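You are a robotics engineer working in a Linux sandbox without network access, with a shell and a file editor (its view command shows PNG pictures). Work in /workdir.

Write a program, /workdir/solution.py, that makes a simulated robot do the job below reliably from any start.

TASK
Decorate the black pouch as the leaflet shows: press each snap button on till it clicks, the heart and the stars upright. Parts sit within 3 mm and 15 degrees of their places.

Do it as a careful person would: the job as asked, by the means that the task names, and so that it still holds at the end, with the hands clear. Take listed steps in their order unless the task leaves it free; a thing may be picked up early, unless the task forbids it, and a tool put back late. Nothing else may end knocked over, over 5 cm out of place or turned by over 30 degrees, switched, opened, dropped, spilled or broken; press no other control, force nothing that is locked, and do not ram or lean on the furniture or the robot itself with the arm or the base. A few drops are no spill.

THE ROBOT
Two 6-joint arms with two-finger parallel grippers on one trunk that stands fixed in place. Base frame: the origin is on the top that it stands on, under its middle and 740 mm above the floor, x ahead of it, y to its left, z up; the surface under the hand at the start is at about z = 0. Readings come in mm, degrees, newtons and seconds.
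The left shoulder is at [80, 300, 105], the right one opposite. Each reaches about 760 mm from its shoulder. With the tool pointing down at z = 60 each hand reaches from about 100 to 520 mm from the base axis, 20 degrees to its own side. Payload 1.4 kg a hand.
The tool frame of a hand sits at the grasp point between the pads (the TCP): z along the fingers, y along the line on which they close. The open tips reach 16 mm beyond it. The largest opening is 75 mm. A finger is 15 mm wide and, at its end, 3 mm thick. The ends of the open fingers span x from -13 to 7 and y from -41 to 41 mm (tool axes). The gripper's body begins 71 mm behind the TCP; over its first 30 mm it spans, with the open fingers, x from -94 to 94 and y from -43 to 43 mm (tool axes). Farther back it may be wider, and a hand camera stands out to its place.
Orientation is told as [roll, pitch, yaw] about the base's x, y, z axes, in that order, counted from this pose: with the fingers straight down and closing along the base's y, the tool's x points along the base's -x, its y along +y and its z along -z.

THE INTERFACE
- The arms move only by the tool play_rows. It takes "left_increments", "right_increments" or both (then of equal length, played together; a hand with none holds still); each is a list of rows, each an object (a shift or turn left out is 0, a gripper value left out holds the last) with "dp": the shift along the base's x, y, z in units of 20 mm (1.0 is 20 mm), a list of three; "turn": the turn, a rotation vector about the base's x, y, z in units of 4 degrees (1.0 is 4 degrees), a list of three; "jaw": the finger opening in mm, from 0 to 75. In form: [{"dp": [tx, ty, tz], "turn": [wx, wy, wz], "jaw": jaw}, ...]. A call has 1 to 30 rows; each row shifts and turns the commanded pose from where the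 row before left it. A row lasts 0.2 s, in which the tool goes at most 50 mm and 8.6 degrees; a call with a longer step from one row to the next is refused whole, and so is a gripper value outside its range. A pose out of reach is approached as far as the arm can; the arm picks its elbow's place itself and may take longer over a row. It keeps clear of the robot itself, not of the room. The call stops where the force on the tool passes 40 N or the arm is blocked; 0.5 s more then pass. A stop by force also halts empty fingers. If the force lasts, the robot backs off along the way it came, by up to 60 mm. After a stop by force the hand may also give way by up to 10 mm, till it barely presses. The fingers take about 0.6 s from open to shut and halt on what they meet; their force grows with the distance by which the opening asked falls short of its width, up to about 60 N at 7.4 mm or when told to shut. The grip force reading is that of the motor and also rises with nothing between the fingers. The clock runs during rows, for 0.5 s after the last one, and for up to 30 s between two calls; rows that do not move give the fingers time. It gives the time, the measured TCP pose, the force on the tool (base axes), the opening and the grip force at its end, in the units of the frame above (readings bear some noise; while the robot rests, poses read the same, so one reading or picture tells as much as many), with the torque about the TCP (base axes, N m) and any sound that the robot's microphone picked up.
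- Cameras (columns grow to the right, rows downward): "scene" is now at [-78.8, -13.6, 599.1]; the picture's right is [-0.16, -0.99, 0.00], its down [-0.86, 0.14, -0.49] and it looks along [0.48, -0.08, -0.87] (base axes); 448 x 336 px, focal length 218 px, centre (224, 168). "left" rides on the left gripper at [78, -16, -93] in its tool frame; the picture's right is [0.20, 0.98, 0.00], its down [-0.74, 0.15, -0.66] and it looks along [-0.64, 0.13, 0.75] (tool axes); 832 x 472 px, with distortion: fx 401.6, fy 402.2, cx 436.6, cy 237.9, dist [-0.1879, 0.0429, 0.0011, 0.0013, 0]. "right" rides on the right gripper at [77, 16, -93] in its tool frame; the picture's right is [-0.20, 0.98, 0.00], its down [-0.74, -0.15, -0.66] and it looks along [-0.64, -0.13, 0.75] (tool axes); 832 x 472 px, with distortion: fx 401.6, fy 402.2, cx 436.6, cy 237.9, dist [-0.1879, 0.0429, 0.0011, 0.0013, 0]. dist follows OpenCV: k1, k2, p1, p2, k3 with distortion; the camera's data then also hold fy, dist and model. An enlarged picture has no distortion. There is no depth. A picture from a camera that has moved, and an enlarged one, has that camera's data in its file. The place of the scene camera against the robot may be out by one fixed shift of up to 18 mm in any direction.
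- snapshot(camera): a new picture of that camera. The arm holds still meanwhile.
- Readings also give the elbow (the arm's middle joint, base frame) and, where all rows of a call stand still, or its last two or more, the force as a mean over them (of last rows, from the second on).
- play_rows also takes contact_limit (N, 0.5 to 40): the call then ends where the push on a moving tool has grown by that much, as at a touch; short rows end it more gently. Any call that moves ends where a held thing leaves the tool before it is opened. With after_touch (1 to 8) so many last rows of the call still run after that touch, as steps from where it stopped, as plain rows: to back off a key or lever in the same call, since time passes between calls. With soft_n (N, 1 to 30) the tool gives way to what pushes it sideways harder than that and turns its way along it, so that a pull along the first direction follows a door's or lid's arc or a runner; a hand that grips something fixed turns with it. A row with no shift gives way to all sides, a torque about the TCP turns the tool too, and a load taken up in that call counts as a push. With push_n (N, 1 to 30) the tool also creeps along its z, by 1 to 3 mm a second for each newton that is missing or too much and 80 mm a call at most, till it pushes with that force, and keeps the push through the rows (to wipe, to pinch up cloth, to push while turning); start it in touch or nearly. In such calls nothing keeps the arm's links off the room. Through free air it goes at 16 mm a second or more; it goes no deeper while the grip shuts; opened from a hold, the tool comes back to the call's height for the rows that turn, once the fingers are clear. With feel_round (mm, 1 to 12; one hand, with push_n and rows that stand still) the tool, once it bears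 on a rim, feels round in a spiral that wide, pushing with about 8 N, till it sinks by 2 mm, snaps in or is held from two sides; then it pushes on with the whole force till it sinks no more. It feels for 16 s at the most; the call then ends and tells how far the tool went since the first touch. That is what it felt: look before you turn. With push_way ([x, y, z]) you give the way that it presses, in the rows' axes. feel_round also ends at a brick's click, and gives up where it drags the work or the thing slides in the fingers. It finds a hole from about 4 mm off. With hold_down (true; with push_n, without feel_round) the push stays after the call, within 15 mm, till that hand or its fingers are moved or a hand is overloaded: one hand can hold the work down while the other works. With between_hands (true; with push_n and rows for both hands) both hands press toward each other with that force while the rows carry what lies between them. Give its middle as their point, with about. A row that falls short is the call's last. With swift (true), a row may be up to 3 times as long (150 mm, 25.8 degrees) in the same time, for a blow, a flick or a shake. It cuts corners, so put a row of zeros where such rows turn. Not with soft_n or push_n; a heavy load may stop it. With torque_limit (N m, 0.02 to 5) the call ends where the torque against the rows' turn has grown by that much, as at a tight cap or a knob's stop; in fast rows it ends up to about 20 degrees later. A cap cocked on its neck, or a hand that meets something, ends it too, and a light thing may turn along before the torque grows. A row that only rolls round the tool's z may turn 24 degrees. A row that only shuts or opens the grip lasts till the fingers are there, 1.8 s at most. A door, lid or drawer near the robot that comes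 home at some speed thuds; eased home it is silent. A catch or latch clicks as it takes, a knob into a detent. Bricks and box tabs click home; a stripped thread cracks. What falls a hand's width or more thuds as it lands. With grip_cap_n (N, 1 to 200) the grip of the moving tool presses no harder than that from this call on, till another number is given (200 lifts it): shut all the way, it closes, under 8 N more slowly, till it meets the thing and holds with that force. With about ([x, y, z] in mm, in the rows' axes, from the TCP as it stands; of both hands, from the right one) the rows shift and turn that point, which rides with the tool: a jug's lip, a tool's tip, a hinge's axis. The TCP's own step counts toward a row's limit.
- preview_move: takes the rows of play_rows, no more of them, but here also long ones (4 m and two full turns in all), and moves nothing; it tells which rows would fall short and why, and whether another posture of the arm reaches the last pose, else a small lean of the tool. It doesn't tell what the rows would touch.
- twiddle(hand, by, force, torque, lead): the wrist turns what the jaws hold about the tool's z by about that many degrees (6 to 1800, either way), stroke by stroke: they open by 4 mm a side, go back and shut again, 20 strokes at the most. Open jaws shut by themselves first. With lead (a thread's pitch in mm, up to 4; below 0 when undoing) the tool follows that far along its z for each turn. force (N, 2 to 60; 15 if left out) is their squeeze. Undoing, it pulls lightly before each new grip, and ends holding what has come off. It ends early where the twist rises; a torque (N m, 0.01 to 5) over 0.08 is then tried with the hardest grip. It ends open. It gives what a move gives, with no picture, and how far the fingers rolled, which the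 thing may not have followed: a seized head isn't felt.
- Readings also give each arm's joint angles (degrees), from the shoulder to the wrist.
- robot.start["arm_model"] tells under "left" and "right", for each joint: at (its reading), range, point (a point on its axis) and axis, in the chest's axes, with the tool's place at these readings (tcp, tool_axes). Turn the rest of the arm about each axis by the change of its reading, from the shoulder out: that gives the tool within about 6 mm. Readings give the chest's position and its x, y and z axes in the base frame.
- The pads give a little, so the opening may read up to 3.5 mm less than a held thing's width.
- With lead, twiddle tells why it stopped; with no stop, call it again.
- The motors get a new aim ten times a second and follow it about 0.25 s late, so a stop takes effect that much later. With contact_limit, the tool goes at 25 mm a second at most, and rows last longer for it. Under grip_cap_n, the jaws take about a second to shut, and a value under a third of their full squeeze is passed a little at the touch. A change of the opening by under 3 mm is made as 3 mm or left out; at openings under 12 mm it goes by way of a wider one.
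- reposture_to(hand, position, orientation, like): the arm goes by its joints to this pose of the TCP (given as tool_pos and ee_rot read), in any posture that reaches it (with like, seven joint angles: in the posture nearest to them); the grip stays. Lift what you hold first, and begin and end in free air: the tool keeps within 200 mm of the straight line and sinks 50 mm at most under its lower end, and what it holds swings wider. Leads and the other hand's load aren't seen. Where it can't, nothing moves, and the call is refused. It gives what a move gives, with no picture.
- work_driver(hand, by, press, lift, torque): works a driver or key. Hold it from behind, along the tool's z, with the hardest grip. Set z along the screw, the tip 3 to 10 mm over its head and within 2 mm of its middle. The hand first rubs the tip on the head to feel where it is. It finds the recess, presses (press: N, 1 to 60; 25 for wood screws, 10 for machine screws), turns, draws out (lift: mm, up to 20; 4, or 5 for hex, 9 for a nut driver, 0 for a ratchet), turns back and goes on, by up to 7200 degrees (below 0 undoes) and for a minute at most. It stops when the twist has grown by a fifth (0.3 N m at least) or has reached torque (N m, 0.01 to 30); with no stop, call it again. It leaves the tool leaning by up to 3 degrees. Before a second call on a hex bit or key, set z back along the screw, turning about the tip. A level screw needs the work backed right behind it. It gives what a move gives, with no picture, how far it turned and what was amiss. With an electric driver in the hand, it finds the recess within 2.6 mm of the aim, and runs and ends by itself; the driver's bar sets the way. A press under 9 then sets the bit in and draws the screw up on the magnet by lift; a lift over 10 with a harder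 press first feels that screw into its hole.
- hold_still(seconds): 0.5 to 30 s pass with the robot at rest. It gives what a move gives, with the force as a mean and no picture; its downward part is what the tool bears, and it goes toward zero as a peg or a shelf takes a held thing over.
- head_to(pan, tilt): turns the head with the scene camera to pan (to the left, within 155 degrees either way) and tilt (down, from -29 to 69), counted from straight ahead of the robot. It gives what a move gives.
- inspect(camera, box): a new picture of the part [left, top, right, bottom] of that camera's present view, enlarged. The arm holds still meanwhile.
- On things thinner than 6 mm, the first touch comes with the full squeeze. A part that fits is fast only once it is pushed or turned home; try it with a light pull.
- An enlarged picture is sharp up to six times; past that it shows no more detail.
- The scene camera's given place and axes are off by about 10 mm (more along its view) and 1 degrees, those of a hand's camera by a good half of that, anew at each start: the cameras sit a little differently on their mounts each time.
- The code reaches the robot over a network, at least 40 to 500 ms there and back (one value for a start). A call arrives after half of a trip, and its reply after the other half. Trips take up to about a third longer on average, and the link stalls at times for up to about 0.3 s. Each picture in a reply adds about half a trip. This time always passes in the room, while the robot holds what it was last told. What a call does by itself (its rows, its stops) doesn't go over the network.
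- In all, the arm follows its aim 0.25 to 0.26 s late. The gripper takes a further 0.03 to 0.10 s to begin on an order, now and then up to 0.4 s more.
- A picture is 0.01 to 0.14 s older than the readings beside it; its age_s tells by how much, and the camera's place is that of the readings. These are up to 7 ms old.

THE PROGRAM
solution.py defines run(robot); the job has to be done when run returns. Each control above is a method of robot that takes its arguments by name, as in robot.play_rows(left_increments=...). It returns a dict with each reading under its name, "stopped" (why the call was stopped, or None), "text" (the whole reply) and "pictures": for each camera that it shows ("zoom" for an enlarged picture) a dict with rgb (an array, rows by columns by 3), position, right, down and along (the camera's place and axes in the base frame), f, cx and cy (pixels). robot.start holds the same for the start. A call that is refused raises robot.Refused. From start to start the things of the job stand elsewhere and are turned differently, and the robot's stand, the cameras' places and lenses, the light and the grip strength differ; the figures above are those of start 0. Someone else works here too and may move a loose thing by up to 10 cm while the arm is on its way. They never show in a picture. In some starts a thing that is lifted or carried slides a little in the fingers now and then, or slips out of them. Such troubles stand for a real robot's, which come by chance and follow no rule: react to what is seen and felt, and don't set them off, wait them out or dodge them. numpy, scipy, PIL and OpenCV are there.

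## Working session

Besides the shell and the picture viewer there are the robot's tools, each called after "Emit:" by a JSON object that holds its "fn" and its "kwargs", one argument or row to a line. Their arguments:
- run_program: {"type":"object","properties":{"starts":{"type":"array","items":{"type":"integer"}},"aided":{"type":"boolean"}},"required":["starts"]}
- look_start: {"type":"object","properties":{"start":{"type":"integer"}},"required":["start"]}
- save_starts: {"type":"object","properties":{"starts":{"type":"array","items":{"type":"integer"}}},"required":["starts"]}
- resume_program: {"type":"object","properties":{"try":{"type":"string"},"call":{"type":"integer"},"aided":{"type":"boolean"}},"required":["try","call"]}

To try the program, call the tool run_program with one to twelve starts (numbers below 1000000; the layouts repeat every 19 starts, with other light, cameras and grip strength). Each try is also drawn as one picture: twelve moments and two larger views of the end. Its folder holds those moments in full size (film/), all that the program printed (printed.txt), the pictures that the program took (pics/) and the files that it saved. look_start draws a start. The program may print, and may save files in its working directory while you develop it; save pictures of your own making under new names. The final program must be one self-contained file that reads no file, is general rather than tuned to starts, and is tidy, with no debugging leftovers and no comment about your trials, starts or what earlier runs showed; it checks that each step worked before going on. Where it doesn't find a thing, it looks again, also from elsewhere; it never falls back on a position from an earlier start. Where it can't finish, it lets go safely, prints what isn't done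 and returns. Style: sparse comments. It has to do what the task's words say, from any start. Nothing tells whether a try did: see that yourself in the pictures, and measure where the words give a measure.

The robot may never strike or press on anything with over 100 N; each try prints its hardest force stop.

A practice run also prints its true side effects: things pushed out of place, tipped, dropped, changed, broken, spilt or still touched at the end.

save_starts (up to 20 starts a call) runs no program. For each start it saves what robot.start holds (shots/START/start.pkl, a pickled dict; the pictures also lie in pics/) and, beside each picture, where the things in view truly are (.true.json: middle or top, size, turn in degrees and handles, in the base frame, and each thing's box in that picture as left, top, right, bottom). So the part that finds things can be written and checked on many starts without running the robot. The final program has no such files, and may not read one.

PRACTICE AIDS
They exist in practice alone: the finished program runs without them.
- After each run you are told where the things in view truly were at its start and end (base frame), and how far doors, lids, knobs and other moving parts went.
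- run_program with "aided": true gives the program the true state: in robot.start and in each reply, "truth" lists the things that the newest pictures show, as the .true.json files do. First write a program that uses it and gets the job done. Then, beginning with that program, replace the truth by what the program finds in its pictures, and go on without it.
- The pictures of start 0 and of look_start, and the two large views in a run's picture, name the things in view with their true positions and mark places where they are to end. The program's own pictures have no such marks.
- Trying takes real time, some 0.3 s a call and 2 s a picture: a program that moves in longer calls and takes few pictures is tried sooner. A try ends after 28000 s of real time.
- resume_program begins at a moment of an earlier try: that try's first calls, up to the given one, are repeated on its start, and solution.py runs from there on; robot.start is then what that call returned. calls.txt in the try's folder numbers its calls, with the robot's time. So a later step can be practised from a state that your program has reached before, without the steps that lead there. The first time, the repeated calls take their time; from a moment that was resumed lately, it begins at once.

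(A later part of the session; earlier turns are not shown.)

Emit:
{"fn": "run_program", "kwargs": {
  "starts": [68,69,70,71,72,73,74,75,76,77,78,79],
  "aided": true
}}

```text
start 68: the program ran to its end; ended at 992 s after 584 calls; force stops 0; side effects: none; picture: runs/038_start68/film.png
truly, at the start (base frame, mm): leather pouch middle [365.0, 142.0, 7.0], turned -85.0 degrees; round snap button middle [456.0, 358.0, 8.0], turned -160.0 degrees; round snap button middle [265.0, 520.0, 8.0], turned 111.0 degrees; round snap button middle [235.0, 256.0, 8.0], turned 106.0 degrees; round snap button middle [215.0, 116.0, 8.0], turned -129.0 degrees; round snap button middle [177.0, -21.0, 8.0], turned 105.0 degrees; heart snap button middle [138.0, 98.0, 7.0], turned -162.0 degrees; star snap button middle [392.0, -11.0, 6.0], turned 105.0 degrees; round snap button middle [62.0, -79.0, 8.0], turned 87.0 degrees; spare snap button middle [318.0, 424.0, 17.0], turned -90.0 degrees; spare snap button middle [318.0, -60.0, 17.0], turned -90.0 degrees; button board middle [295.0, -60.0, 6.0], turned -90.0 degrees; button board middle [295.0, 380.0, 6.0], turned -90.0 degrees; leaflet middle [573.0, 103.0, 133.0], turned -93.0 degrees
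truly, at the end (base frame, mm): leather pouch middle [365.0, 142.0, 7.0], turned -85.0 degrees; round snap button middle [456.0, 358.0, 8.0], turned -160.0 degrees; star snap button middle [371.0, 483.0, 6.0], turned 34.0 degrees; round snap button middle [235.0, 256.0, 8.0], turned 106.0 degrees; round snap button middle [276.0, 155.0, 8.0], turned -128.0 degrees; round snap button middle [205.0, -36.0, 8.0], turned -79.0 degrees; heart snap button middle [296.0, 29.0, 7.0], turned -87.0 degrees; star snap button middle [326.0, 166.0, 21.0], turned 131.0 degrees; round snap button middle [62.0, -79.0, 8.0], turned 87.0 degrees; button board middle [295.0, 380.0, 6.0], turned -90.0 degrees; spare snap button middle [322.0, -59.0, 17.0], turned -91.0 degrees; button board middle [299.0, -59.0, 6.0], turned -91.0 degrees; leaflet middle [573.0, 103.0, 133.0], turned -93.0 degrees; spare snap button middle [318.0, 424.0, 17.0], turned -90.0 degrees; scrap tray middle [215.0, -565.0, 11.0], turned -90.0 degrees
drop
GAVE UP 0 the right hand has met something
seated [1]

start 69: the program ran to its end; ended at 778 s after 434 calls; force stops 0; side effects: none; picture: runs/038_start69/film.png
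truly, at the start (base frame, mm): leather pouch middle [255.0, 60.0, 7.0], turned -90.0 degrees; round snap button middle [152.0, 271.0, 8.0], turned 70.0 degrees; star snap button middle [343.0, 380.0, 6.0], turned 136.0 degrees; round snap button middle [327.0, 199.0, 8.0], turned 101.0 degrees; round snap button middle [145.0, 48.0, 8.0], turned -89.0 degrees; round snap button middle [345.0, 446.0, 8.0], turned 143.0 degrees; round snap button middle [461.0, -195.0, 8.0], turned -84.0 degrees; round snap button middle [96.0, 90.0, 8.0], turned 151.0 degrees; heart snap button middle [228.0, -270.0, 7.0], turned -175.0 degrees; star snap button middle [45.0, -78.0, 6.0], turned -18.0 degrees; round snap button middle [100.0, -14.0, 8.0], turned -10.0 degrees; leaflet middle [505.0, 180.0, 133.0], turned -98.0 degrees; spare snap button middle [268.0, 324.0, 17.0], turned -90.0 degrees; button board middle [245.0, 280.0, 6.0], turned -90.0 degrees; spare snap button middle [268.0, -160.0, 17.0], turned -90.0 degrees; button board middle [245.0, -160.0, 6.0], turned -90.0 degrees
truly, at the end (base frame, mm): leather pouch middle [255.0, 60.0, 7.0], turned -90.0 degrees; star snap button middle [414.0, 282.0, 6.0], turned 24.0 degrees; round snap button middle [345.0, 446.0, 8.0], turned 143.0 degrees; round snap button middle [461.0, -195.0, 8.0], turned -84.0 degrees; heart snap button middle [257.0, 60.0, 22.0], turned -90.0 degrees; leaflet middle [509.0, 178.0, 133.0], turned -99.0 degrees; scrap tray middle [165.0, -665.0, 11.0], turned -90.0 degrees; button board middle [245.0, -160.0, 6.0], turned -90.0 degrees; spare snap button middle [268.0, -160.0, 17.0], turned -90.0 degrees
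drop
GAVE UP 1 no hand can get at the star button
seated [0]

start 70: the program ran to its end; ended at 377 s after 192 calls; force stops 0; side effects: none; picture: runs/038_start70/film.png
truly, at the start (base frame, mm): leather pouch middle [305.0, -240.0, 7.0], turned -90.0 degrees; round snap button middle [421.0, -166.0, 8.0], turned 160.0 degrees; star snap button middle [103.0, -93.0, 6.0], turned -54.0 degrees; round snap button middle [103.0, -146.0, 8.0], turned -155.0 degrees; round snap button middle [411.0, 35.0, 8.0], turned 119.0 degrees; round snap button middle [160.0, -262.0, 8.0], turned 140.0 degrees; round snap button middle [114.0, -445.0, 8.0], turned 58.0 degrees; round snap button middle [189.0, -150.0, 8.0], turned 149.0 degrees; heart snap button middle [386.0, -546.0, 7.0], turned 166.0 degrees; star snap button middle [170.0, -551.0, 6.0], turned -44.0 degrees; round snap button middle [415.0, -420.0, 8.0], turned 63.0 degrees; leaflet middle [562.0, -322.0, 133.0], turned -93.0 degrees; spare snap button middle [318.0, -460.0, 17.0], turned -90.0 degrees; button board middle [295.0, -460.0, 6.0], turned -90.0 degrees; spare snap button middle [318.0, 24.0, 17.0], turned -90.0 degrees; button board middle [295.0, -20.0, 6.0], turned -90.0 degrees
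truly, at the end (base frame, mm): leather pouch middle [305.0, -240.0, 7.0], turned -90.0 degrees; round snap button middle [421.0, -166.0, 8.0], turned 160.0 degrees; star snap button middle [269.0, -213.0, 21.0], turned 127.0 degrees; round snap button middle [103.0, -146.0, 8.0], turned -155.0 degrees; round snap button middle [411.0, 35.0, 8.0], turned 119.0 degrees; round snap button middle [160.0, -262.0, 8.0], turned 140.0 degrees; round snap button middle [114.0, -445.0, 8.0], turned 58.0 degrees; round snap button middle [189.0, -150.0, 8.0], turned 149.0 degrees; heart snap button middle [307.0, -240.0, 22.0], turned -90.0 degrees; star snap button middle [170.0, -551.0, 6.0], turned -44.0 degrees; round snap button middle [415.0, -420.0, 8.0], turned 63.0 degrees; button board middle [295.0, -20.0, 6.0], turned -90.0 degrees; spare snap button middle [318.0, 24.0, 17.0], turned -90.0 degrees; button board middle [295.0, -460.0, 6.0], turned -90.0 degrees; leaflet middle [562.0, -322.0, 133.0], turned -93.0 degrees
drop
seated [0, 1]

start 71: the program ran to its end; ended at 1697 s after 782 calls; force stops 0; side effects: none; picture: runs/038_start71/film.png
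truly, at the start (base frame, mm): leather pouch middle [334.0, -248.0, 7.0], turned -69.0 degrees; round snap button middle [450.0, 2.0, 8.0], turned -28.0 degrees; star snap button middle [70.0, -116.0, 6.0], turned -144.0 degrees; round snap button middle [79.0, -28.0, 8.0], turned 4.0 degrees; round snap button middle [377.0, -414.0, 8.0], turned 99.0 degrees; leaflet middle [563.0, -250.0, 133.0], turned -93.0 degrees; spare snap button middle [318.0, -460.0, 17.0], turned -90.0 degrees; button board middle [295.0, -460.0, 6.0], turned -90.0 degrees; spare snap button middle [318.0, 24.0, 17.0], turned -90.0 degrees; button board middle [295.0, -20.0, 6.0], turned -90.0 degrees; suede tassel middle [649.0, -570.0, 305.0], turned -96.0 degrees
truly, at the end (base frame, mm): leather pouch middle [334.0, -248.0, 7.0], turned -69.0 degrees; round snap button middle [450.0, 2.0, 8.0], turned -28.0 degrees; star snap button middle [70.0, -116.0, 6.0], turned -144.0 degrees; round snap button middle [200.0, -189.0, 8.0], turned 71.0 degrees; round snap button middle [79.0, -28.0, 8.0], turned 4.0 degrees; round snap button middle [140.0, -110.0, 8.0], turned -19.0 degrees; round snap button middle [120.0, -458.0, 8.0], turned -142.0 degrees; star snap button middle [291.0, -235.0, 21.0], turned 147.0 degrees; round snap button middle [377.0, -414.0, 8.0], turned 99.0 degrees; button board middle [286.0, -15.0, 6.0], turned -95.0 degrees; button board middle [295.0, -460.0, 6.0], turned -90.0 degrees; leaflet middle [563.0, -250.0, 133.0], turned -93.0 degrees; spare snap button middle [312.0, 27.0, 17.0], turned -95.0 degrees
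drop
GAVE UP 0 no loose heart button is to be seen
seated [1]

start 72: the program ran to its end; ended at 678 s after 382 calls; force stops 0; side effects: none; picture: runs/038_start72/film.png
truly, at the start (base frame, mm): leather pouch middle [305.0, 60.0, 7.0], turned -90.0 degrees; star snap button middle [130.0, 240.0, 6.0], turned -80.0 degrees; round snap button middle [414.0, 299.0, 8.0], turned 101.0 degrees; round snap button middle [426.0, 384.0, 8.0], turned -101.0 degrees; round snap button middle [404.0, 182.0, 8.0], turned 82.0 degrees; round snap button middle [425.0, -125.0, 8.0], turned 162.0 degrees; round snap button middle [413.0, -24.0, 8.0], turned -132.0 degrees; heart snap button middle [164.0, -235.0, 7.0], turned -99.0 degrees; star snap button middle [191.0, 154.0, 6.0], turned 6.0 degrees; round snap button middle [78.0, -102.0, 8.0], turned 108.0 degrees; spare snap button middle [318.0, 324.0, 17.0], turned -90.0 degrees; button board middle [295.0, 280.0, 6.0], turned -90.0 degrees; spare snap button middle [318.0, -160.0, 17.0], turned -90.0 degrees; button board middle [295.0, -160.0, 6.0], turned -90.0 degrees; leaflet middle [566.0, 106.0, 133.0], turned -93.0 degrees; suede tassel middle [649.0, -270.0, 305.0], turned -96.0 degrees
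truly, at the end (base frame, mm): leather pouch middle [306.0, 60.0, 7.0], turned -90.0 degrees; star snap button middle [130.0, 240.0, 6.0], turned -80.0 degrees; round snap button middle [414.0, 299.0, 8.0], turned 101.0 degrees; round snap button middle [426.0, 384.0, 8.0], turned -101.0 degrees; round snap button middle [413.0, -24.0, 8.0], turned -132.0 degrees; heart snap button middle [307.0, 60.0, 22.0], turned -90.0 degrees; star snap button middle [59.0, 12.0, 6.0], turned 49.0 degrees; round snap button middle [78.0, -102.0, 8.0], turned 108.0 degrees; button board middle [295.0, -160.0, 6.0], turned -90.0 degrees; spare snap button middle [318.0, -160.0, 17.0], turned -90.0 degrees; button board middle [295.0, 280.0, 6.0], turned -90.0 degrees; spare snap button middle [318.0, 324.0, 17.0], turned -90.0 degrees
drop
GAVE UP 1 the fingers didn't shut on the star button
seated [0]

start 73: the program ran to its end; ended at 202 s after 121 calls; force stops 0; side effects: none; picture: runs/038_start73/film.png
truly, at the start (base frame, mm): leather pouch middle [305.0, -140.0, 7.0], turned -90.0 degrees; round snap button middle [149.0, 197.0, 8.0], turned 177.0 degrees; star snap button middle [162.0, -214.0, 6.0], turned 59.0 degrees; round snap button middle [76.0, 121.0, 8.0], turned -160.0 degrees; round snap button middle [377.0, 117.0, 8.0], turned 12.0 degrees; round snap button middle [125.0, 43.0, 8.0], turned 160.0 degrees; round snap button middle [427.0, -129.0, 8.0], turned 23.0 degrees; round snap button middle [383.0, -480.0, 8.0], turned 76.0 degrees; star snap button middle [431.0, 32.0, 6.0], turned -105.0 degrees; round snap button middle [367.0, -348.0, 8.0], turned 134.0 degrees; spare snap button middle [318.0, -360.0, 17.0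], turned -90.0 degrees; button board middle [295.0, -360.0, 6.0], turned -90.0 degrees; leaflet middle [570.0, -159.0, 133.0], turned -87.0 degrees; button board middle [295.0, 80.0, 6.0], turned -90.0 degrees; suede tassel middle [649.0, -470.0, 305.0], turned -96.0 degrees; suede tassel middle [649.0, -560.0, 305.0], turned -91.0 degrees
truly, at the end (base frame, mm): leather pouch middle [306.0, -140.0, 7.0], turned -90.0 degrees; star snap button middle [162.0, -214.0, 6.0], turned 59.0 degrees; round snap button middle [377.0, 117.0, 8.0], turned 12.0 degrees; round snap button middle [125.0, 43.0, 8.0], turned 160.0 degrees; heart snap button middle [307.0, -140.0, 22.0], turned -90.0 degrees; star snap button middle [272.0, -112.0, 21.0], turned -90.0 degrees; button board middle [295.0, 80.0, 6.0], turned -90.0 degrees; spare snap button middle [318.0, 124.0, 17.0], turned -90.0 degrees; button board middle [295.0, -360.0, 6.0], turned -90.0 degrees; leaflet middle [570.0, -159.0, 133.0], turned -87.0 degrees
drop
seated [0, 1]

start 74: the program ran to its end; ended at 245 s after 164 calls; force stops 0; side effects: none; picture: runs/038_start74/film.png
truly, at the start (base frame, mm): leather pouch middle [315.0, -95.0, 7.0], turned -45.0 degrees; round snap button middle [86.0, -82.0, 8.0], turned 136.0 degrees; star snap button middle [247.0, 193.0, 6.0], turned -81.0 degrees; round snap button middle [101.0, 162.0, 8.0], turned -99.0 degrees; round snap button middle [410.0, -38.0, 8.0], turned -108.0 degrees; round snap button middle [448.0, -89.0, 8.0], turned 19.0 degrees; heart snap button middle [419.0, -343.0, 7.0], turned -4.0 degrees; star snap button middle [467.0, -146.0, 6.0], turned -156.0 degrees; button board middle [463.0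, -258.0, 6.0], turned -45.0 degrees; spare snap button middle [479.0, -242.0, 17.0], turned -45.0 degrees; spare snap button middle [137.0, 100.0, 17.0], turned -45.0 degrees; button board middle [152.0, 53.0, 6.0], turned -45.0 degrees; leaflet middle [532.0, 57.0, 133.0], turned -38.0 degrees
truly, at the end (base frame, mm): leather pouch middle [315.0, -95.0, 7.0], turned -45.0 degrees; round snap button middle [86.0, -82.0, 8.0], turned 136.0 degrees; star snap button middle [271.0, -99.0, 21.0], turned -46.0 degrees; round snap button middle [257.0, 53.0, 8.0], turned 56.0 degrees; round snap button middle [410.0, -38.0, 8.0], turned -108.0 degrees; round snap button middle [448.0, -89.0, 8.0], turned 19.0 degrees; heart snap button middle [316.0, -94.0, 22.0], turned -47.0 degrees; star snap button middle [467.0, -146.0, 6.0], turned -156.0 degrees; round snap button middle [559.0, -224.0, 8.0], turned -28.0 degrees; button board middle [152.0, 53.0, 6.0], turned -45.0 degrees; button board middle [463.0, -258.0, 6.0], turned -45.0 degrees; spare snap button middle [479.0, -242.0, 17.0], turned -45.0 degrees; leaflet middle [532.0, 57.0, 133.0], turned -38.0 degrees
drop
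seated [0, 1]

start 75: the program ran to its end; ended at 957 s after 552 calls; force stops 0; side effects: none; picture: runs/038_start75/film.png
truly, at the start (base frame, mm): leather pouch middle [262.0, -156.0, 7.0], turned -77.0 degrees; round snap button middle [157.0, 42.0, 8.0], turned 95.0 degrees; star snap button middle [59.0, 64.0, 6.0], turned -80.0 degrees; round snap button middle [152.0, 0.0, 8.0], turned -95.0 degrees; round snap button middle [155.0, 101.0, 8.0], turned -164.0 degrees; round snap button middle [420.0, -49.0, 8.0], turned 61.0 degrees; round snap button middle [379.0, -186.0, 8.0], turned -121.0 degrees; round snap button middle [409.0, -303.0, 8.0], turned 161.0 degrees; star snap button middle [393.0, -450.0, 6.0], turned -33.0 degrees; round snap button middle [84.0, -447.0, 8.0], turned -125.0 degrees; spare snap button middle [318.0, -360.0, 17.0], turned -90.0 degrees; button board middle [295.0, -360.0, 6.0], turned -90.0 degrees; spare snap button middle [318.0, 124.0, 17.0], turned -90.0 degrees; button board middle [295.0, 80.0, 6.0], turned -90.0 degrees; leaflet middle [568.0, -52.0, 133.0], turned -86.0 degrees
truly, at the end (base frame, mm): leather pouch middle [262.0, -156.0, 7.0], turned -77.0 degrees; round snap button middle [148.0, 51.0, 8.0], turned 90.0 degrees; star snap button middle [59.0, 64.0, 6.0], turned -80.0 degrees; round snap button middle [152.0, -4.0, 8.0], turned -98.0 degrees; round snap button middle [420.0, -49.0, 8.0], turned 61.0 degrees; round snap button middle [379.0, -186.0, 8.0], turned -121.0 degrees; round snap button middle [409.0, -303.0, 8.0], turned 161.0 degrees; heart snap button middle [150.0, 24.0, 7.0], turned -54.0 degrees; star snap button middle [223.0, -136.0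, 21.0], turned -78.0 degrees; round snap button middle [84.0, -447.0, 8.0], turned -125.0 degrees; button board middle [295.0, 80.0, 6.0], turned -90.0 degrees; button board middle [295.0, -360.0, 6.0], turned -90.0 degrees; spare snap button middle [318.0, -360.0, 17.0], turned -90.0 degrees; spare snap button middle [318.0, 124.0, 17.0], turned -90.0 degrees; leaflet middle [568.0, -52.0, 133.0], turned -86.0 degrees
drop
GAVE UP 0 the fingers don't get round the heart button
seated [1]

start 76: the program ran to its end; ended at 571 s after 320 calls; force stops 0; side effects: none; picture: runs/038_start76/film.png
truly, at the start (base frame, mm): leather pouch middle [305.0, -140.0, 7.0], turned -90.0 degrees; star snap button middle [426.0, -17.0, 6.0], turned -126.0 degrees; round snap button middle [216.0, 59.0, 8.0], turned 95.0 degrees; round snap button middle [361.0, 221.0, 8.0], turned -23.0 degrees; round snap button middle [132.0, 99.0, 8.0], turned -82.0 degrees; round snap button middle [391.0, -320.0, 8.0], turned -21.0 degrees; round snap button middle [301.0, -464.0, 8.0], turned 30.0 degrees; heart snap button middle [422.0, -219.0, 7.0], turned 46.0 degrees; star snap button middle [434.0, -395.0, 6.0], turned 123.0 degrees; spare snap button middle [318.0, -360.0, 17.0], turned -90.0 degrees; button board middle [295.0, -360.0, 6.0], turned -90.0 degrees; leaflet middle [584.0, -135.0, 133.0], turned -91.0 degrees; button board middle [295.0, 80.0, 6.0], turned -90.0 degrees
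truly, at the end (base frame, mm): leather pouch middle [305.0, -140.0, 7.0], turned -90.0 degrees; round snap button middle [158.0, -61.0, 8.0], turned -96.0 degrees; star snap button middle [41.0, -46.0, 6.0], turned 1.0 degrees; round snap button middle [216.0, 59.0, 8.0], turned 95.0 degrees; round snap button middle [361.0, 221.0, 8.0], turned -23.0 degrees; round snap button middle [134.0, 95.0, 8.0], turned -81.0 degrees; round snap button middle [301.0, -464.0, 8.0], turned 30.0 degrees; heart snap button middle [307.0, -140.0, 22.0], turned -90.0 degrees; round snap button middle [191.0, -157.0, 8.0], turned 96.0 degrees; button board middle [295.0, 80.0, 6.0], turned -90.0 degrees; spare snap button middle [318.0, 124.0, 17.0], turned -90.0 degrees; button board middle [295.0, -360.0, 6.0], turned -90.0 degrees; spare snap button middle [318.0, -360.0, 17.0], turned -90.0 degrees
drop
GAVE UP 1 the right arm fell short of a pose
seated [0]

start 77: the program ran to its end; ended at 492 s after 321 calls; force stops 0; side effects: none; picture: runs/038_start77/film.png
truly, at the start (base frame, mm): leather pouch middle [338.0, 126.0, 7.0], turned -178.0 degrees; round snap button middle [167.0, 286.0, 8.0], turned 18.0 degrees; star snap button middle [464.0, 343.0, 6.0], turned 117.0 degrees; round snap button middle [261.0, 10.0, 8.0], turned 23.0 degrees; round snap button middle [177.0, -27.0, 8.0], turned -173.0 degrees; round snap button middle [178.0, -242.0, 8.0], turned 53.0 degrees; round snap button middle [416.0, -251.0, 8.0], turned -63.0 degrees; heart snap button middle [186.0, -121.0, 7.0], turned -93.0 degrees; star snap button middle [410.0, -92.0, 6.0], turned 109.0 degrees; round snap button middle [317.0, -20.0, 8.0], turned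 10.0 degrees; spare snap button middle [318.0, 324.0, 17.0], turned -90.0 degrees; button board middle [295.0, 280.0, 6.0], turned -90.0 degrees; spare snap button middle [318.0, -160.0, 17.0], turned -90.0 degrees; button board middle [295.0, -160.0, 6.0], turned -90.0 degrees; suede tassel middle [649.0, -270.0, 305.0], turned -96.0 degrees; leaflet middle [586.0, -1.0, 133.0], turned -88.0 degrees
truly, at the end (base frame, mm): leather pouch middle [338.0, 125.0, 7.0], turned -178.0 degrees; star snap button middle [365.0, 160.0, 21.0], turned -178.0 degrees; round snap button middle [261.0, 10.0, 8.0], turned 23.0 degrees; round snap button middle [112.0, -4.0, 8.0], turned -176.0 degrees; round snap button middle [178.0, -242.0, 8.0], turned 53.0 degrees; heart snap button middle [338.0, 123.0, 22.0], turned -176.0 degrees; star snap button middle [410.0, -92.0, 6.0], turned 109.0 degrees; round snap button middle [317.0, -20.0, 8.0], turned 10.0 degrees; button board middle [295.0, 280.0, 6.0], turned -90.0 degrees; spare snap button middle [318.0, 324.0, 17.0], turned -90.0 degrees; leaflet middle [586.0, -1.0, 133.0], turned -88.0 degrees; spare snap button middle [318.0, -160.0, 17.0], turned -90.0 degrees; button board middle [295.0, -160.0, 6.0], turned -90.0 degrees; scrap tray middle [215.0, -665.0, 11.0], turned -90.0 degrees
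drop
seated [0, 1]

start 78: the program ran to its end; ended at 211 s after 142 calls; force stops 0; side effects: none; picture: runs/038_start78/film.png
truly, at the start (base frame, mm): leather pouch middle [255.0, 210.0, 7.0], turned -90.0 degrees; round snap button middle [360.0, 456.0, 8.0], turned -10.0 degrees; round snap button middle [337.0, 362.0, 8.0], turned 116.0 degrees; heart snap button middle [154.0, 15.0, 7.0], turned 6.0 degrees; star snap button middle [143.0, -77.0, 6.0], turned -124.0 degrees; leaflet middle [520.0, 243.0, 133.0], turned -89.0 degrees; button board middle [245.0, 430.0, 6.0], turned -90.0 degrees; suede tassel middle [599.0, -300.0, 305.0], turned -86.0 degrees; suede tassel middle [599.0, -210.0, 305.0], turned -91.0 degrees; suede tassel middle [599.0, -120.0, 305.0], turned -96.0 degrees; scrap tray middle [165.0, -515.0, 11.0], turned -90.0 degrees; button board middle [245.0, -10.0, 6.0], turned -90.0 degrees; leaflet middle [444.0, -715.0, 133.0], turned -90.0 degrees
truly, at the end (base frame, mm): leather pouch middle [256.0, 210.0, 7.0], turned -90.0 degrees; round snap button middle [119.0, 223.0, 8.0], turned -94.0 degrees; star snap button middle [220.0, 239.0, 21.0], turned 56.0 degrees; round snap button middle [337.0, 362.0, 8.0], turned 116.0 degrees; round snap button middle [260.0, 539.0, 8.0], turned -6.0 degrees; round snap button middle [337.0, -4.0, 8.0], turned 17.0 degrees; star snap button middle [143.0, -77.0, 6.0], turned -124.0 degrees; button board middle [245.0, 430.0, 6.0], turned -90.0 degrees; button board middle [245.0, -10.0, 6.0], turned -90.0 degrees; spare snap button middle [268.0, -10.0, 17.0], turned -90.0 degrees; spare snap button middle [268.0, 474.0, 17.0], turned -90.0 degrees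; scrap tray middle [165.0, -515.0, 11.0], turned -90.0 degrees; leaflet middle [520.0, 243.0, 133.0], turned -89.0 degrees
drop
GAVE UP 0 no hand can get at the heart button
seated [1]

start 79: the program ran to its end; ended at 408 s after 224 calls; force stops 0; side effects: none; picture: runs/038_start79/film.png
truly, at the start (base frame, mm): leather pouch middle [275.0, 86.0, 7.0], turned 92.0 degrees; round snap button middle [165.0, 152.0, 8.0], turned -20.0 degrees; star snap button middle [272.0, 406.0, 6.0], turned 136.0 degrees; round snap button middle [208.0, 290.0, 8.0], turned -145.0 degrees; round snap button middle [291.0, -55.0, 8.0], turned 101.0 degrees; round snap button middle [426.0, 319.0, 8.0], turned 16.0 degrees; round snap button middle [395.0, -123.0, 8.0], turned 180.0 degrees; round snap button middle [110.0, -171.0, 8.0], turned 87.0 degrees; heart snap button middle [409.0, -229.0, 7.0], turned -153.0 degrees; star snap button middle [193.0, -241.0, 6.0], turned -90.0 degrees; spare snap button middle [318.0, 324.0, 17.0], turned -90.0 degrees; button board middle [295.0, 280.0, 6.0], turned -90.0 degrees; spare snap button middle [318.0, -160.0, 17.0], turned -90.0 degrees; button board middle [295.0, -160.0, 6.0], turned -90.0 degrees; suede tassel middle [649.0, -270.0, 305.0], turned -96.0 degrees; suede tassel middle [649.0, -360.0, 305.0], turned -91.0 degrees
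truly, at the end (base frame, mm): leather pouch middle [307.0, 90.0, 7.0], turned 92.0 degrees; round snap button middle [291.0, -55.0, 8.0], turned 101.0 degrees; round snap button middle [426.0, 319.0, 8.0], turned 16.0 degrees; round snap button middle [395.0, -123.0, 8.0], turned 180.0 degrees; round snap button middle [110.0, -171.0, 8.0], turned 87.0 degrees; heart snap button middle [305.0, 90.0, 22.0], turned 93.0 degrees; star snap button middle [342.0, 63.0, 21.0], turned 90.0 degrees; round snap button middle [414.0, 16.0, 8.0], turned -162.0 degrees; button board middle [295.0, 280.0, 6.0], turned -90.0 degrees; spare snap button middle [318.0, -160.0, 17.0], turned -90.0 degrees; button board middle [295.0, -160.0, 6.0], turned -90.0 degrees; leaflet middle [569.0, 15.0, 133.0], turned -97.0 degrees; scrap tray middle [215.0, -665.0, 11.0], turned -90.0 degrees
drop
seated [0, 1]
```

```bash
cd /workdir && python dev/drops.py runs/038* | cut -c1-900
```

```text
038_start68 
  42 DROP heart m47:0.27 m48:0.00 m51:0.00 m52:0.48 m53:0.51 M56:0.78/177(180) Gl91/140 !63 left hand has met something! M69:0.70/176(180) m72:0.68 m73:0.00 m76:0.00 m77:0.53 m80:0.00 m81:0.33 Gr102/140 M95:0.69/179(180) m98:0.00 m101:0.47 m102:0.00 m103:0.44 M106:0.83/178(180) Gr86/140 !111 right hand has met something! M116:0.69/179(180) m119:0.00 m122:0.53 m123:0.00 m124:0.46 M127:0.80/178(180) Gr116/140 !134 right hand has met something! m140:0.00 m141:0.00 m142:0.00 m145:0.00 m146:0.48 m147:0.00 m150:0.00 m153:0.54 m154:0.00 m155:0.42 M158:0.76/178(180) Gl117/140 m164:0.00 m165:0.53 m166:0.47 m169:0.00 m170:0.00 m171:0.33 m174:0.52 m175:0.00 m178:0.00 m179:0.00 m180:0.00 m183:0.00 m184:0.55 m187:0.00 m188:0.32 !188 rt button isn't where it was! m194:0.00 m195:0.00 m196:0.00 m199:0.00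 m200:0.50 m201:0.33 m204:0.00 m207:0.55 m208:0.00 m209:0.35 M212:0.76/178(180) Gr135/140 !220 button
  495 DROP star M500:0.89/90(90) Gr37/52 M506:0.86/90(90) Gr36/52 !525 dn't shut on the star button! M530:0.89/89(90) Gr41/76 R76>35 M551:0.93/1(0) Gl3/0 M557:0.95/0(0) Gl2/0 OK
038_start69 
  49 DROP heart M54:0.75/178(180) M59:0.81/177(180) Gr73/140 R141>100 m84:0.46 m87:0.57 m90:0.43 m91:0.40 m95:0.55 m98:0.55 m101:0.56 m111:0.58 m114:0.60 m117:0.55 m124:0.56 m127:0.57 m130:0.57 m140:0.47 m145:0.54 m148:0.56 m151:0.56 M161:0.81/25(97) Gr19/17 m167:0.48 m170:0.56 m173:0.42 m174:0.38 !174 rt button isn't where it was! m177:0.47 m180:0.56 m183:0.44 m184:0.38 m194:0.57 m197:0.60 m200:0.56 m207:0.55 m210:0.56 m213:0.57 M220:0.86/97(97) M223:0.87/97(97) M226:0.89/96(97) Gl63/76 R77>52 M251:0.91/18(18) Gl14/26 R25>0 !265 pose is now the measured one! M269:0.76/177(180) Gl107/180 R177>136 M293:0.81/177(180) Gl114/172 R172>139 !306 pose is now the measured one! M310:0.92/17(18) Gl26/8 OK
  353 DROP star M358:0.92/0(180) Gl105/148 !368 dn't shut on the star button! M373:0.93/0(180) Gl125/148 !383 dn't shut on the star button! M388:0.94/0(180) Gl146/148 !397 dn't shut on the star button! M402:0.95/0(180) Gl163/148 !411 dn't shut on the star button! M416:0.94/0(180) NOGRASP !416 d can get at the star button! M419:0.94/0(180) NOGRASP !419 d can get at the star button! M422:0.94/0(180) NOGRASP !422 d can get at the star button! M425:0.94/0(180) NOGRASP !425 d can get at the star button! M428:0.95/0(180) NOGRASP !428 d can get at the star button! M431:0.94/0(180) NOGRASP !431 d can get at the star button! M434:0.95/0(180) NOGRASP !434 d can get at the star button!
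038_start70 
  40 DROP heart M45:0.92/12(18) Gr29/8 R10>0 M69:0.92/17(18) Gr5/17 OK
  112 DROP star M117:0.81/88(90) M120:0.88/88(90) Gl37/52 M134:0.92/90(90) Gl36/52 R51>10 M160:0.91/3(19) Gr3/0 M166:0.85/9(19) Gr7/8 OK
038_start71 
  76 DROP heart M81:0.81/178(180) Gl92/140 m87:0.58 m88:0.49 m91:0.54 M94:0.83/179(180) Gl91/140 !107 t get round the heart button! m112:0.58 m113:0.48 m116:0.53 m117:0.48 M120:0.84/178(180) Gr91/140 M128:0.87/178(180) Gr107/180 R178>137 m155:0.57 m158:0.51 m166:0.56 m169:0.54 m172:0.58 m182:0.48 m191:0.54 m194:0.52 m197:0.58 m202:0.56 m205:0.50 m208:0.58 m216:0.55 m219:0.54 m222:0.51 m227:0.56 m230:0.54 m233:0.58 m260:0.52 m269:0.00 m272:0.00 m275:0.00 m278:0.34 !278 e heart button is to be seen! m285:0.56 m288:0.50 m296:0.57 m299:0.51 m302:0.55 m338:0.54 m341:0.52 m344:0.57 m349:0.57 m352:0.53 m355:0.56 m363:0.54 m366:0.56 m369:0.50 m374:0.56 m377:0.48 m380:0.55 m389:0.55 m392:0.59 m395:0.60 m400:0.00 m403:0.00 m406:0.00 !410 e heart button is to be seen! m417:0.51 m420:0.54 m426:0.62 m429:0.52 m432:0.52 m459:0.61 m462:0.55 m465:0.62 m478:0.50 m483:0.56 m486:0.50 m489:0.57 m497:0.50 m5
  557 DROP star M562:0.92/0(180) Gr84/140 !574 dn't shut on the star button! M582:0.91/1(180) Gl76/140 !604 dn't shut on the star button! M609:0.80/1(180) Gl80/140 !633 dn't shut on the star button! M638:0.91/1(180) Gl96/140 !646 dn't shut on the star button! M654:0.91/0(180) Gr93/140 !667 dn't shut on the star button! M672:0.79/2(180) Gl110/140 M678:0.80/0(180) Gl106/140 !684 left hand has met something! M693:0.79/1(180) Gr115/140 !703 dn't shut on the star button! M707:0.79/3(180) Gl127/140 M713:0.80/0(180) Gl132/148 R150>109 M739:0.86/90(90) Gr110/68 T0 M747:0.95/18(19) Gr40/0 M753:0.85/9(19) Gr42/0 OK
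038_start72 
  51 DROP heart M56:0.82/177(180) Gl90/140 M62:0.88/178(180) Gl87/140 R140>99 M85:0.75/88(97) m88:0.48 m89:0.00 m90:0.00 M93:0.76/101(97) Gl71/100 R99>58 M116:0.93/17(18) Gl5/17 OK
  163 DROP star M168:0.92/1(180) Gr87/140 M174:0.90/0(180) Gr84/140 !182 dn't shut on the star button! M187:0.91/2(180) Gl87/140 M193:0.92/1(180) Gl84/140 !203 dn't shut on the star button! M211:0.91/1(180) Gr92/140 !223 dn't shut on the star button! M228:0.91/0(180) Gr98/140 !239 dn't shut on the star button! M247:0.92/1(180) Gl98/140 !256 dn't shut on the star button! M261:0.93/2(180) Gr106/140 M267:0.91/1(180) Gr109/140 !276 dn't shut on the star button! M284:0.91/1(180) Gl118/140 !292 dn't shut on the star button! M297:0.91/0(180) Gl116/140 !308 dn't shut on the star button! M315:0.89/4(180) Gl150/148 M321:0.90/0(180) Gl126/140 !335 dn't shut on the star button! M343:0.87/3(180) Gl169/148 M349:0.83/1(180) Gl145/140 !358 dn't shut on the star button! m366:0.52 M369:0.89/0(180) Gr154/140 !380 dn't shut on the star button!
038_start73 
  38 DROP heart M43:0.91/17(18) Gr54/26 OK
  88 DROP star M93:0.96/17(19) Gr2/0 OK
038_start74 
  41 DROP heart M46:0.92/18(18) Gr11/8 OK
  101 DROP star m106:0.47 M109:0.90/90(90) Gr59/68 M114:0.85/89(90) M117:0.90/89(90) Gr48/68 R68>27 M138:0.89/7(15) Gr2/0 OK
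038_start75 
  113 DROP heart m118:0.66 m119:0.64 m122:0.27 m123:0.00 m124:0.45 M127:0.77/179(0) Gr91/140 !137 button doesn't lie as it did! m145:0.42 m146:0.66 M149:0.73/178(0) m152:0.42 m153:0.54 m156:0.48 m157:0.53 m158:0.49 Gl93/140 !172 t get round the heart button! m177:0.42 m180:0.44 m183:0.58 m184:0.55 m185:0.59 m188:0.58 M189:0.71/177(0) m192:0.44 m195:0.53 m196:0.48 Gl103/140 !210 t get round the heart button! m215:0.48 m218:0.39 m219:0.57 m222:0.66 M223:0.76/179(0) m226:0.42 m229:0.63 m230:0.46 Gr123/140 M236:0.79/178(0) Gr116/140 !242 button doesn't lie as it did! m250:0.36 m253:0.36 m254:0.49 m257:0.55 M258:0.74/178(0) m261:0.52 m264:0.62 M265:0.72/174(0) Gl124/140 !276 n't shut on the heart button! m281:0.40 m284:0.38 m285:0.50 m288:0.49 m289:0.53 m290:0.59 m293:0.57 M294:0.81/179(0) Gl148/140 !306 t get round the heart button! m314:0.28 m315:0.62 m318:0.58 m321:0.31 m322:0.60 m325:0.50
  511 DROP star M516:0.92/12(19) Gr2/0 OK
038_start76 
  42 DROP heart m47:0.47 m50:0.54 M53:0.83/178(180) Gl87/140 m67:0.56 m70:0.57 M71:0.89/179(180) Gl89/140 R140>99 M95:0.80/96(97) M98:0.81/96(97) m101:0.53 Gr62/68 M107:0.90/95(97) Gr65/59 R65>32 M136:0.96/18(18) Gl26/26 M142:0.94/12(18) Gl22/17 R18>0 M163:0.95/10(18) Gr10/17 M169:0.96/14(18) Gr10/26 OK
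  218 DROP star m223:0.42 M226:0.81/0(180) Gr116/140 !231 right hand has met something! M238:0.79/0(180) Gl176/148 !243 eft arm fell short of a pose! M248:0.79/23(180) NOGRASP !248 d can get at the star button! M251:0.78/0(180) Gl209/164 !252 eft arm fell short of a pose! M255:0.79/24(180) NOGRASP !255 d can get at the star button! m260:0.56 M263:0.90/1(180) Gr166/140 !268 right hand has met something! m272:0.57 M275:0.90/1(180) Gr183/140 !280 right hand has met something! m284:0.53 M287:0.90/1(180) Gl198/148 M293:0.82/0(180) NOGRASP !293 d can get at the star button! M296:0.82/0(180) NOGRASP !296 d can get at the star button! M302:0.91/1(180) Gr201/140 !307 right hand has met something! m311:0.54 M314:0.90/1(180) Gr216/140 !318 ght arm fell short of a pose!
038_start77 
  54 DROP heart m59:0.60 M60:0.68/178(180) M63:0.82/178(180) Gl89/140 !75 n't shut on the heart button! m83:0.63 m86:0.56 m87:0.00 m88:0.52 m91:0.58 m94:0.56 M95:0.84/178(180) Gr90/140 !108 t get round the heart button! m113:0.33 m116:0.57 m117:0.00 m118:0.51 m121:0.57 m124:0.55 M125:0.83/178(180) Gr95/140 !138 t get round the heart button! m143:0.33 m146:0.55 m147:0.00 m148:0.52 m151:0.59 m154:0.54 M155:0.83/179(180) Gr108/140 R138>97 M181:0.89/96(97) M184:0.88/96(97) M187:0.79/84(97) Gl80/84 T7 M195:0.91/95(97) Gl79/68 T6 M202:0.84/96(97) M205:0.92/95(97) Gl76/68 R72>31 M226:0.93/16(18) Gl20/17 OK
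  284 DROP star M289:0.93/13(15) Gl7/8 OK
038_start78 
  40 DROP heart M45:0.94/18(18) NOGRASP !45 can get at the heart button! M48:0.90/19(18) NOGRASP !48 can get at the heart button! M51:0.91/18(18) NOGRASP !51 can get at the heart button! M54:0.91/19(18) NOGRASP !54 can get at the heart button! M57:0.91/18(18) NOGRASP !57 can get at the heart button! M60:0.91/18(18) NOGRASP !60 can get at the heart button! M63:0.92/19(18) NOGRASP !63 can get at the heart button! M66:0.92/19(18) NOGRASP !66 can get at the heart button! M69:0.91/18(18) NOGRASP !69 can get at the heart button! M72:0.93/18(18) NOGRASP !72 can get at the heart button! M75:0.92/19(18) NOGRASP !75 can get at the heart button! M95:0.94/3(0) Gl3/0
  109 DROP star M114:0.98/0(0) Gl21/17 OK
038_start79 
  51 DROP heart M56:0.92/17(18) Gr26/17 R19>0 M77:0.91/17(18) Gl7/8 M83:0.96/17(18) Gl65/17 R17>0 M107:0.92/15(18) Gl5/8 OK
  159 DROP star M164:0.75/91(90) M167:0.81/90(90) M170:0.87/88(90) Gr37/59 R60>19 M191:0.96/10(19) Gl5/8 M197:0.94/17(19) Gl25/17 OK
```

```bash
cd /workdir && python dev/rep.py runs/038_start72 163 260 measure,grasp,fit,shut,setback; python dev/rep.py runs/038_start69 353 400 measure,grasp,fit,shut,setback;  python dev/rep.py runs/038_start78 40 50; cat src/d_button.py | sed -n 1,140p
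```

```text
164 setback 1 dropped on purpose
168 measure l star 0.92 ('[120.4 17.8 -2.6]', 1)
168 grasp r 86.8 tilt 140 q [64 6 127 33 39 66]
174 measure r star 0.9 ('[121.4 23.3 -2.2]', 1)
174 grasp r 84.4 tilt 140 q [64 7 126 32 38 66]
177 fit 0.97 d [2.6 -0.4 -4] [0.2 1.4 -0.3] at [1.6 0.6 35.1] gap 40.0
179 fit 0.96 d [-0.6 0.3 0.8] [0.1 -0.1 -0.1] at [-1.7 -0.1 18.6] gap 40.0
180 shut [1.1 0 -0.4] 0.0
182 setback 1 the fingers didn't shut on the star button
187 measure r star 0.91 ('[111.7 31.9 -1.5]', 3)
187 grasp l 86.6 tilt 140 q [-66 -11 144 21 -30 -42]
193 measure l star 0.92 ('[111.3 25.8 -1.6]', 1)
193 grasp l 83.7 tilt 140 q [-68 -13 146 17 -28 -41]
196 fit 0.86 d [1.6 1.1 -2.8] [0.7 0.2 -0.8] at [6.6 0.3 29.8] gap 40.0
198 fit 0.86 d [-0.7 -0.2 1.1] [0.3 0 0.1] at [3.8 0.4 13.2] gap 40.0
201 shut [-0.2 0.3 -0.2] 15.1
203 setback 1 the fingers didn't shut on the star button
211 measure r star 0.91 ('[109.8 27.8 -4.5]', 1)
211 grasp r 91.8 tilt 140 q [66 8 125 32 38 66]
214 fit 0.96 d [0.9 0.7 -5.8] [0.5 1.4 -0.8] at [-0.1 1.5 33.7] gap 39.5
216 fit 0.96 d [-0.3 0.2 1] [0.1 -0.2 -0.1] at [-1.8 0 18.8] gap 39.5
221 shut [0.8 0.2 -0.3] 0.0
223 setback 1 the fingers didn't shut on the star button
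228 measure r star 0.91 ('[97.3 32.1 -2.5]', 0)
228 grasp r 98.1 tilt 140 q [62 43 89 74 33 -49]
231 fit 0.97 d [5.4 -1.7 -3.2] [0.6 -0.7 -0.2] at [4.7 -0.7 28.3] gap 40.0
234 fit 1.0 d [-0.1 0.3 1.2] [0.3 0.8 0.2] at [-2.3 0 12] gap 40.0
237 shut [0.3 0.1 -0.2] 14.8
239 setback 1 the fingers didn't shut on the star button
247 measure l star 0.92 ('[102.3 29.7 -0.8]', 1)
247 grasp l 98.2 tilt 140 q [-50 -6 156 15 -39 113]
250 fit 0.98 d [3.2 -1.5 -2.2] [0.6 -0.9 0.3] at [0 -0.7 27.8] gap 40.0
253 fit 1.0 d [-0.1 0 1.6] [-0.9 0.2 -0.5] at [-2.6 0.2 13.6] gap 40.0
254 shut [0.2 -0.1 1.1] 15.1
256 setback 1 the fingers didn't shut on the star button
354 setback 1 dropped on purpose
358 measure l star 0.92 ('[385.6 296 -4.3]', 1)
358 grasp l 104.7 tilt 148 q [2 -2 135 17 -9 -15]
361 fit 0.96 d [1.4 0.4 -2.6] [-0.2 0.2 0.1] at [0 0.1 34.3] gap 39.9
364 fit 0.94 d [-0.2 -0.7 0.9] [-0.1 0 0] at [-2 -0.6 18.1] gap 39.9
366 shut [1.2 -0.8 0.6] 0.0
368 setback 1 the fingers didn't shut on the star button
373 measure l star 0.93 ('[401.9 292.7 -3.6]', 0)
373 grasp l 124.8 tilt 148 q [-1 0 133 15 0 0]
376 fit 0.96 d [1.8 0.7 -2.4] [-0.1 0.3 -0.1] at [0.7 0.7 33.6] gap 39.9
378 fit 0.95 d [-0.3 -0.2 1] [-0.5 0.6 -0.2] at [-2 -0.9 18] gap 39.9
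381 shut [1 -1.1 0.3] 0.0
383 setback 1 the fingers didn't shut on the star button
388 measure l star 0.94 ('[414.2 289.3 -3.8]', 1)
388 grasp l 145.6 tilt 148 q [-1 3 129 16 -3 -5]
391 fit 0.96 d [1.4 -0.2 -2.7] [-0.2 0.7 -0.1] at [0.9 -0.3 34.7] gap 39.5
393 fit 0.93 d [0.1 -0.8 1.1] [-0.2 0.1 -0.1] at [-3.9 -1.3 17.6] gap 39.5
395 shut [-0.7 -1.5 0.1] 15.0
397 setback 1 the fingers didn't shut on the star button
41 setback 0 dropped on purpose
45 measure l heart 0.94 ('[408.2 318.2 -1]', 18)
45 setback 0 no hand can get at the heart button
48 measure l heart 0.9 ('[404.3 314.9 1.5]', 19)
48 setback 0 no hand can get at the heart button

# ---------------------------------------------------------------- the buttons (origin at the stud's end, z through the face, y upright)

STUD, HEART_LEAN = 3.0, 18.0
MAT = np.array([0.82, 0.94, 1.0])
COLOURS = {"red": (352, 20, 0.45), "orange": (26, 15, 0.45), "yellow": (47, 14, 0.45), "green": (108, 34, 0.4),
           "teal": (176, 20, 0.52), "blue": (216, 22, 0.55), "purple": (263, 28, 0.36),
           "heart": (332, 20, 0.24), "star": (44, 26, 0.14)}


def hue_map(view, balance):
    hsv = cv2.cvtColor(view.rgb * balance.astype(np.float32), cv2.COLOR_RGB2HSV)
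    return hsv[..., 0], hsv[..., 1] * hsv[..., 2] / (hsv[..., 2] + 25), hsv[..., 2]


def colour_maps(hues, kind):
    """The pixels that have a button's colour; for gold, once more without the pale ones, such as wood."""
    hue, width, least = COLOURS[kind]
    return [(np.abs(wrap(hues[0] - hue)) < width) & (hues[1] > pale) for pale in (least, 0.42)[:1 + (kind == "star")]]


def chroma_map(view, kind):
    """How far each pixel leans toward a button's hue; unlike colour_maps it keeps edges in their place."""
    way = np.cos(np.radians(COLOURS[kind][0] - np.array([0, 120, 240])))
    return cv2.GaussianBlur(view.rgb @ way.astype(np.float32), (0, 0), 0.8)


def mat_balance(view, camera, places):
    """Colour gains that take out a camera's cast, going by places where there is mostly mat."""
    pixels = view.project(apply(inv(camera), places))
    colours = view.sample(view.rgb, pixels[None])[0][view.shows(pixels)] + 6
    if len(colours) < 50:
        return np.ones(3)
    colours = colours[colours.sum(1) > 0.6 * np.percentile(colours.sum(1), 90)]
    blue = np.log(colours[:, 2] / colours[:, 0])
    gain = MAT / np.median(colours[np.abs(blue - np.percentile(blue, 70, method="nearest")) < 0.04], 0)
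    return gain / gain.mean()


def tints(view, balance):
    """How much bluer and greener than the mat each pixel is, and its brightness, as logarithms."""
    r, g, b = np.log((cv2.GaussianBlur(view.rgb, (0, 0), 0.7) + 6) * balance / MAT).transpose(2, 0, 1)
    return b - r, g - (r + b) / 2, (r + g + b) / 3


def mat_map(tint):
    tinted = (np.abs(tint[0] - 0.02) < 0.085) & (np.abs(tint[1]) < 0.04)
    return tinted & (tint[2] > np.percentile(tint[2][tinted], 75) - 0.9) if tinted.any() else tinted


def metal_map(tint):
    """The pixels that may show bare metal, which is redder than the mat but has little colour."""
    mat = mat_map(tint)
    grey = (tint[0] / 2 + tint[1] < -0.055) & (ndimage.maximum_filter(np.abs(tint[0]), 5) < 0.6)
    return grey & (tint[2] > np.median(tint[2][mat] if mat.any() else tint[2]) - 1.3)


def rings(outline, levels):
    return np.array([outline * [scale, scale, 0] + [0, 0, z] for scale, z in levels])


def ring_axes(ring):
    along = unit(np.roll(ring, -1, 0) - np.roll(ring, 1, 0))
    return along, np.cross(along, UP)


def stack_outline(view, pose, stack):
    """The silhouette of like rings, one over the other."""
    along, out = ring_axes(stack[0])
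    normals = picture_normals(view, pose, stack[len(stack) // 2], along, out)
    level = (view.project(apply(pose, stack)) * normals).sum(-1).argmax(0)
    return stack[level, np.arange(len(level))], normals


class Shape:
    """layers holds (rings, coloured) from the stud up."""

    def __init__(self, layers, period, rim):
        self.layers, self.period = layers, period
        stud = rings(circle(8), [(2.8, 0)])[0]
        self.hull = np.concatenate([stud, *rings(rim, [(1, STUD)]), *(s.reshape(-1, 3) for s, _ in layers)])
        self.middle = np.array([0, 0, 8.0])

    def draw(self, view, pose, low, scale, size):
        canvas = np.zeros((size, size), np.uint8)
        for stack, coloured in self.layers[::1 if inv(pose)[2, 3] > 8 else -1]:
            pixels = np.clip((view.project(apply(pose, stack)) - low) * scale * 16, -3e4, 3e4).astype(np.int32)
            if self.period == 0:
                cv2.fillConvexPoly(canvas, cv2.convexHull(pixels.reshape(-1, 2)), coloured, shift=4)
                continue
            for t in np.linspace(0, 1, 9):
                cv2.fillPoly(canvas, [(pixels[0] * (1 - t) + pixels[-1] * t).astype(np.int32)], coloured, shift=4)
        return canvas

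    def outline(self, view, pose):
        stack, eye = self.layers[-1][0], inv(pose)[:3, 3]
        points, normals = stack_outline(view, pose, stack)
        if self.period:
            keep = self.smooth
            if self is STAR:
                # Gold seen at a grazing angle mirrors the dark.
                facing = (ring_axes(stack[0])[1] * unit(eye - points)).sum(1)
                keep = keep & ((facing < 0) | (facing > 0.3))
            points, normals = points[keep], normals[keep]
            if self is STAR and abs(unit(eye - self.middle)[2]) < 0.5:
                ridges = rings(stack[0, ::16], [(0.97, z) for z in np.linspace(5, 12, 8)]).reshape(-1, 3)
                points, normals = np.r_[points, ridges], np.r_[normals, picture_normals(view, pose, ridges, UP, ridges * [1, 1, 0])]
            scale = 3 * pose[2, 3] / view.f[0]
            low = view.project(apply(pose, self.middle)) - 72 / scale
            beside = (view.project(apply(pose, points)) - low) * scale + 2.5 * normals
            keep = view.sample(self.draw(view, pose, low, scale, 144), beside[None])[0] == 0
            return points[keep], normals[keep]
        if eye[2] < 0.2 * norm(eye):
            points, normals = points[:0], normals[:0]
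        for ring, way in zip(self.layers[1][0], (-1, 1)):
            along, out = ring_axes(ring)
            near = (out * unit(eye - ring)).sum(1) > 0.2
            if near.any():
                points = np.r_[points, ring[near]]
                normals = np.r_[normals, picture_normals(view, pose, ring[near], along[near], way * UP)]
        return points, normals


def round_shape(band=(5.35, 10.35), dome=(8.92, 11.45, 4.47)):
    radius, centre, height = dome
    cap = [(radius * np.cos(a), centre + height * np.sin(a)) for a in np.linspace(0.135, 1.35, 10)]
    ring = circle(64)
    return Shape([(rings(ring, [(10, STUD), (10, band[0])]), 0), (rings(ring, [(10.05, band[0]), (10.05, band[1])]), 1),
                  (rings(ring, [(10, band[1]), (10, centre)]), 0), (rings(ring, cap), 1)], 0, ring * 10)


def star_shape(outer=14.15, inner=6.8, levels=((1, 3.95), (1, 12.05), (0.96, 13.2))):
    corners = circle(10) @ rz(90).T * np.tile([outer, inner], 5)[:, None]
    t = np.arange(8)[:, None] / 8
    ring = np.concatenate([a + t * (b - a) for a, b in zip(corners, np.roll(corners, -1, 0))])
    shape = Shape([(rings(ring, levels), 1)], 72, ring)
    shape.smooth = np.arange(80) % 8 > 0
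    return shape
```

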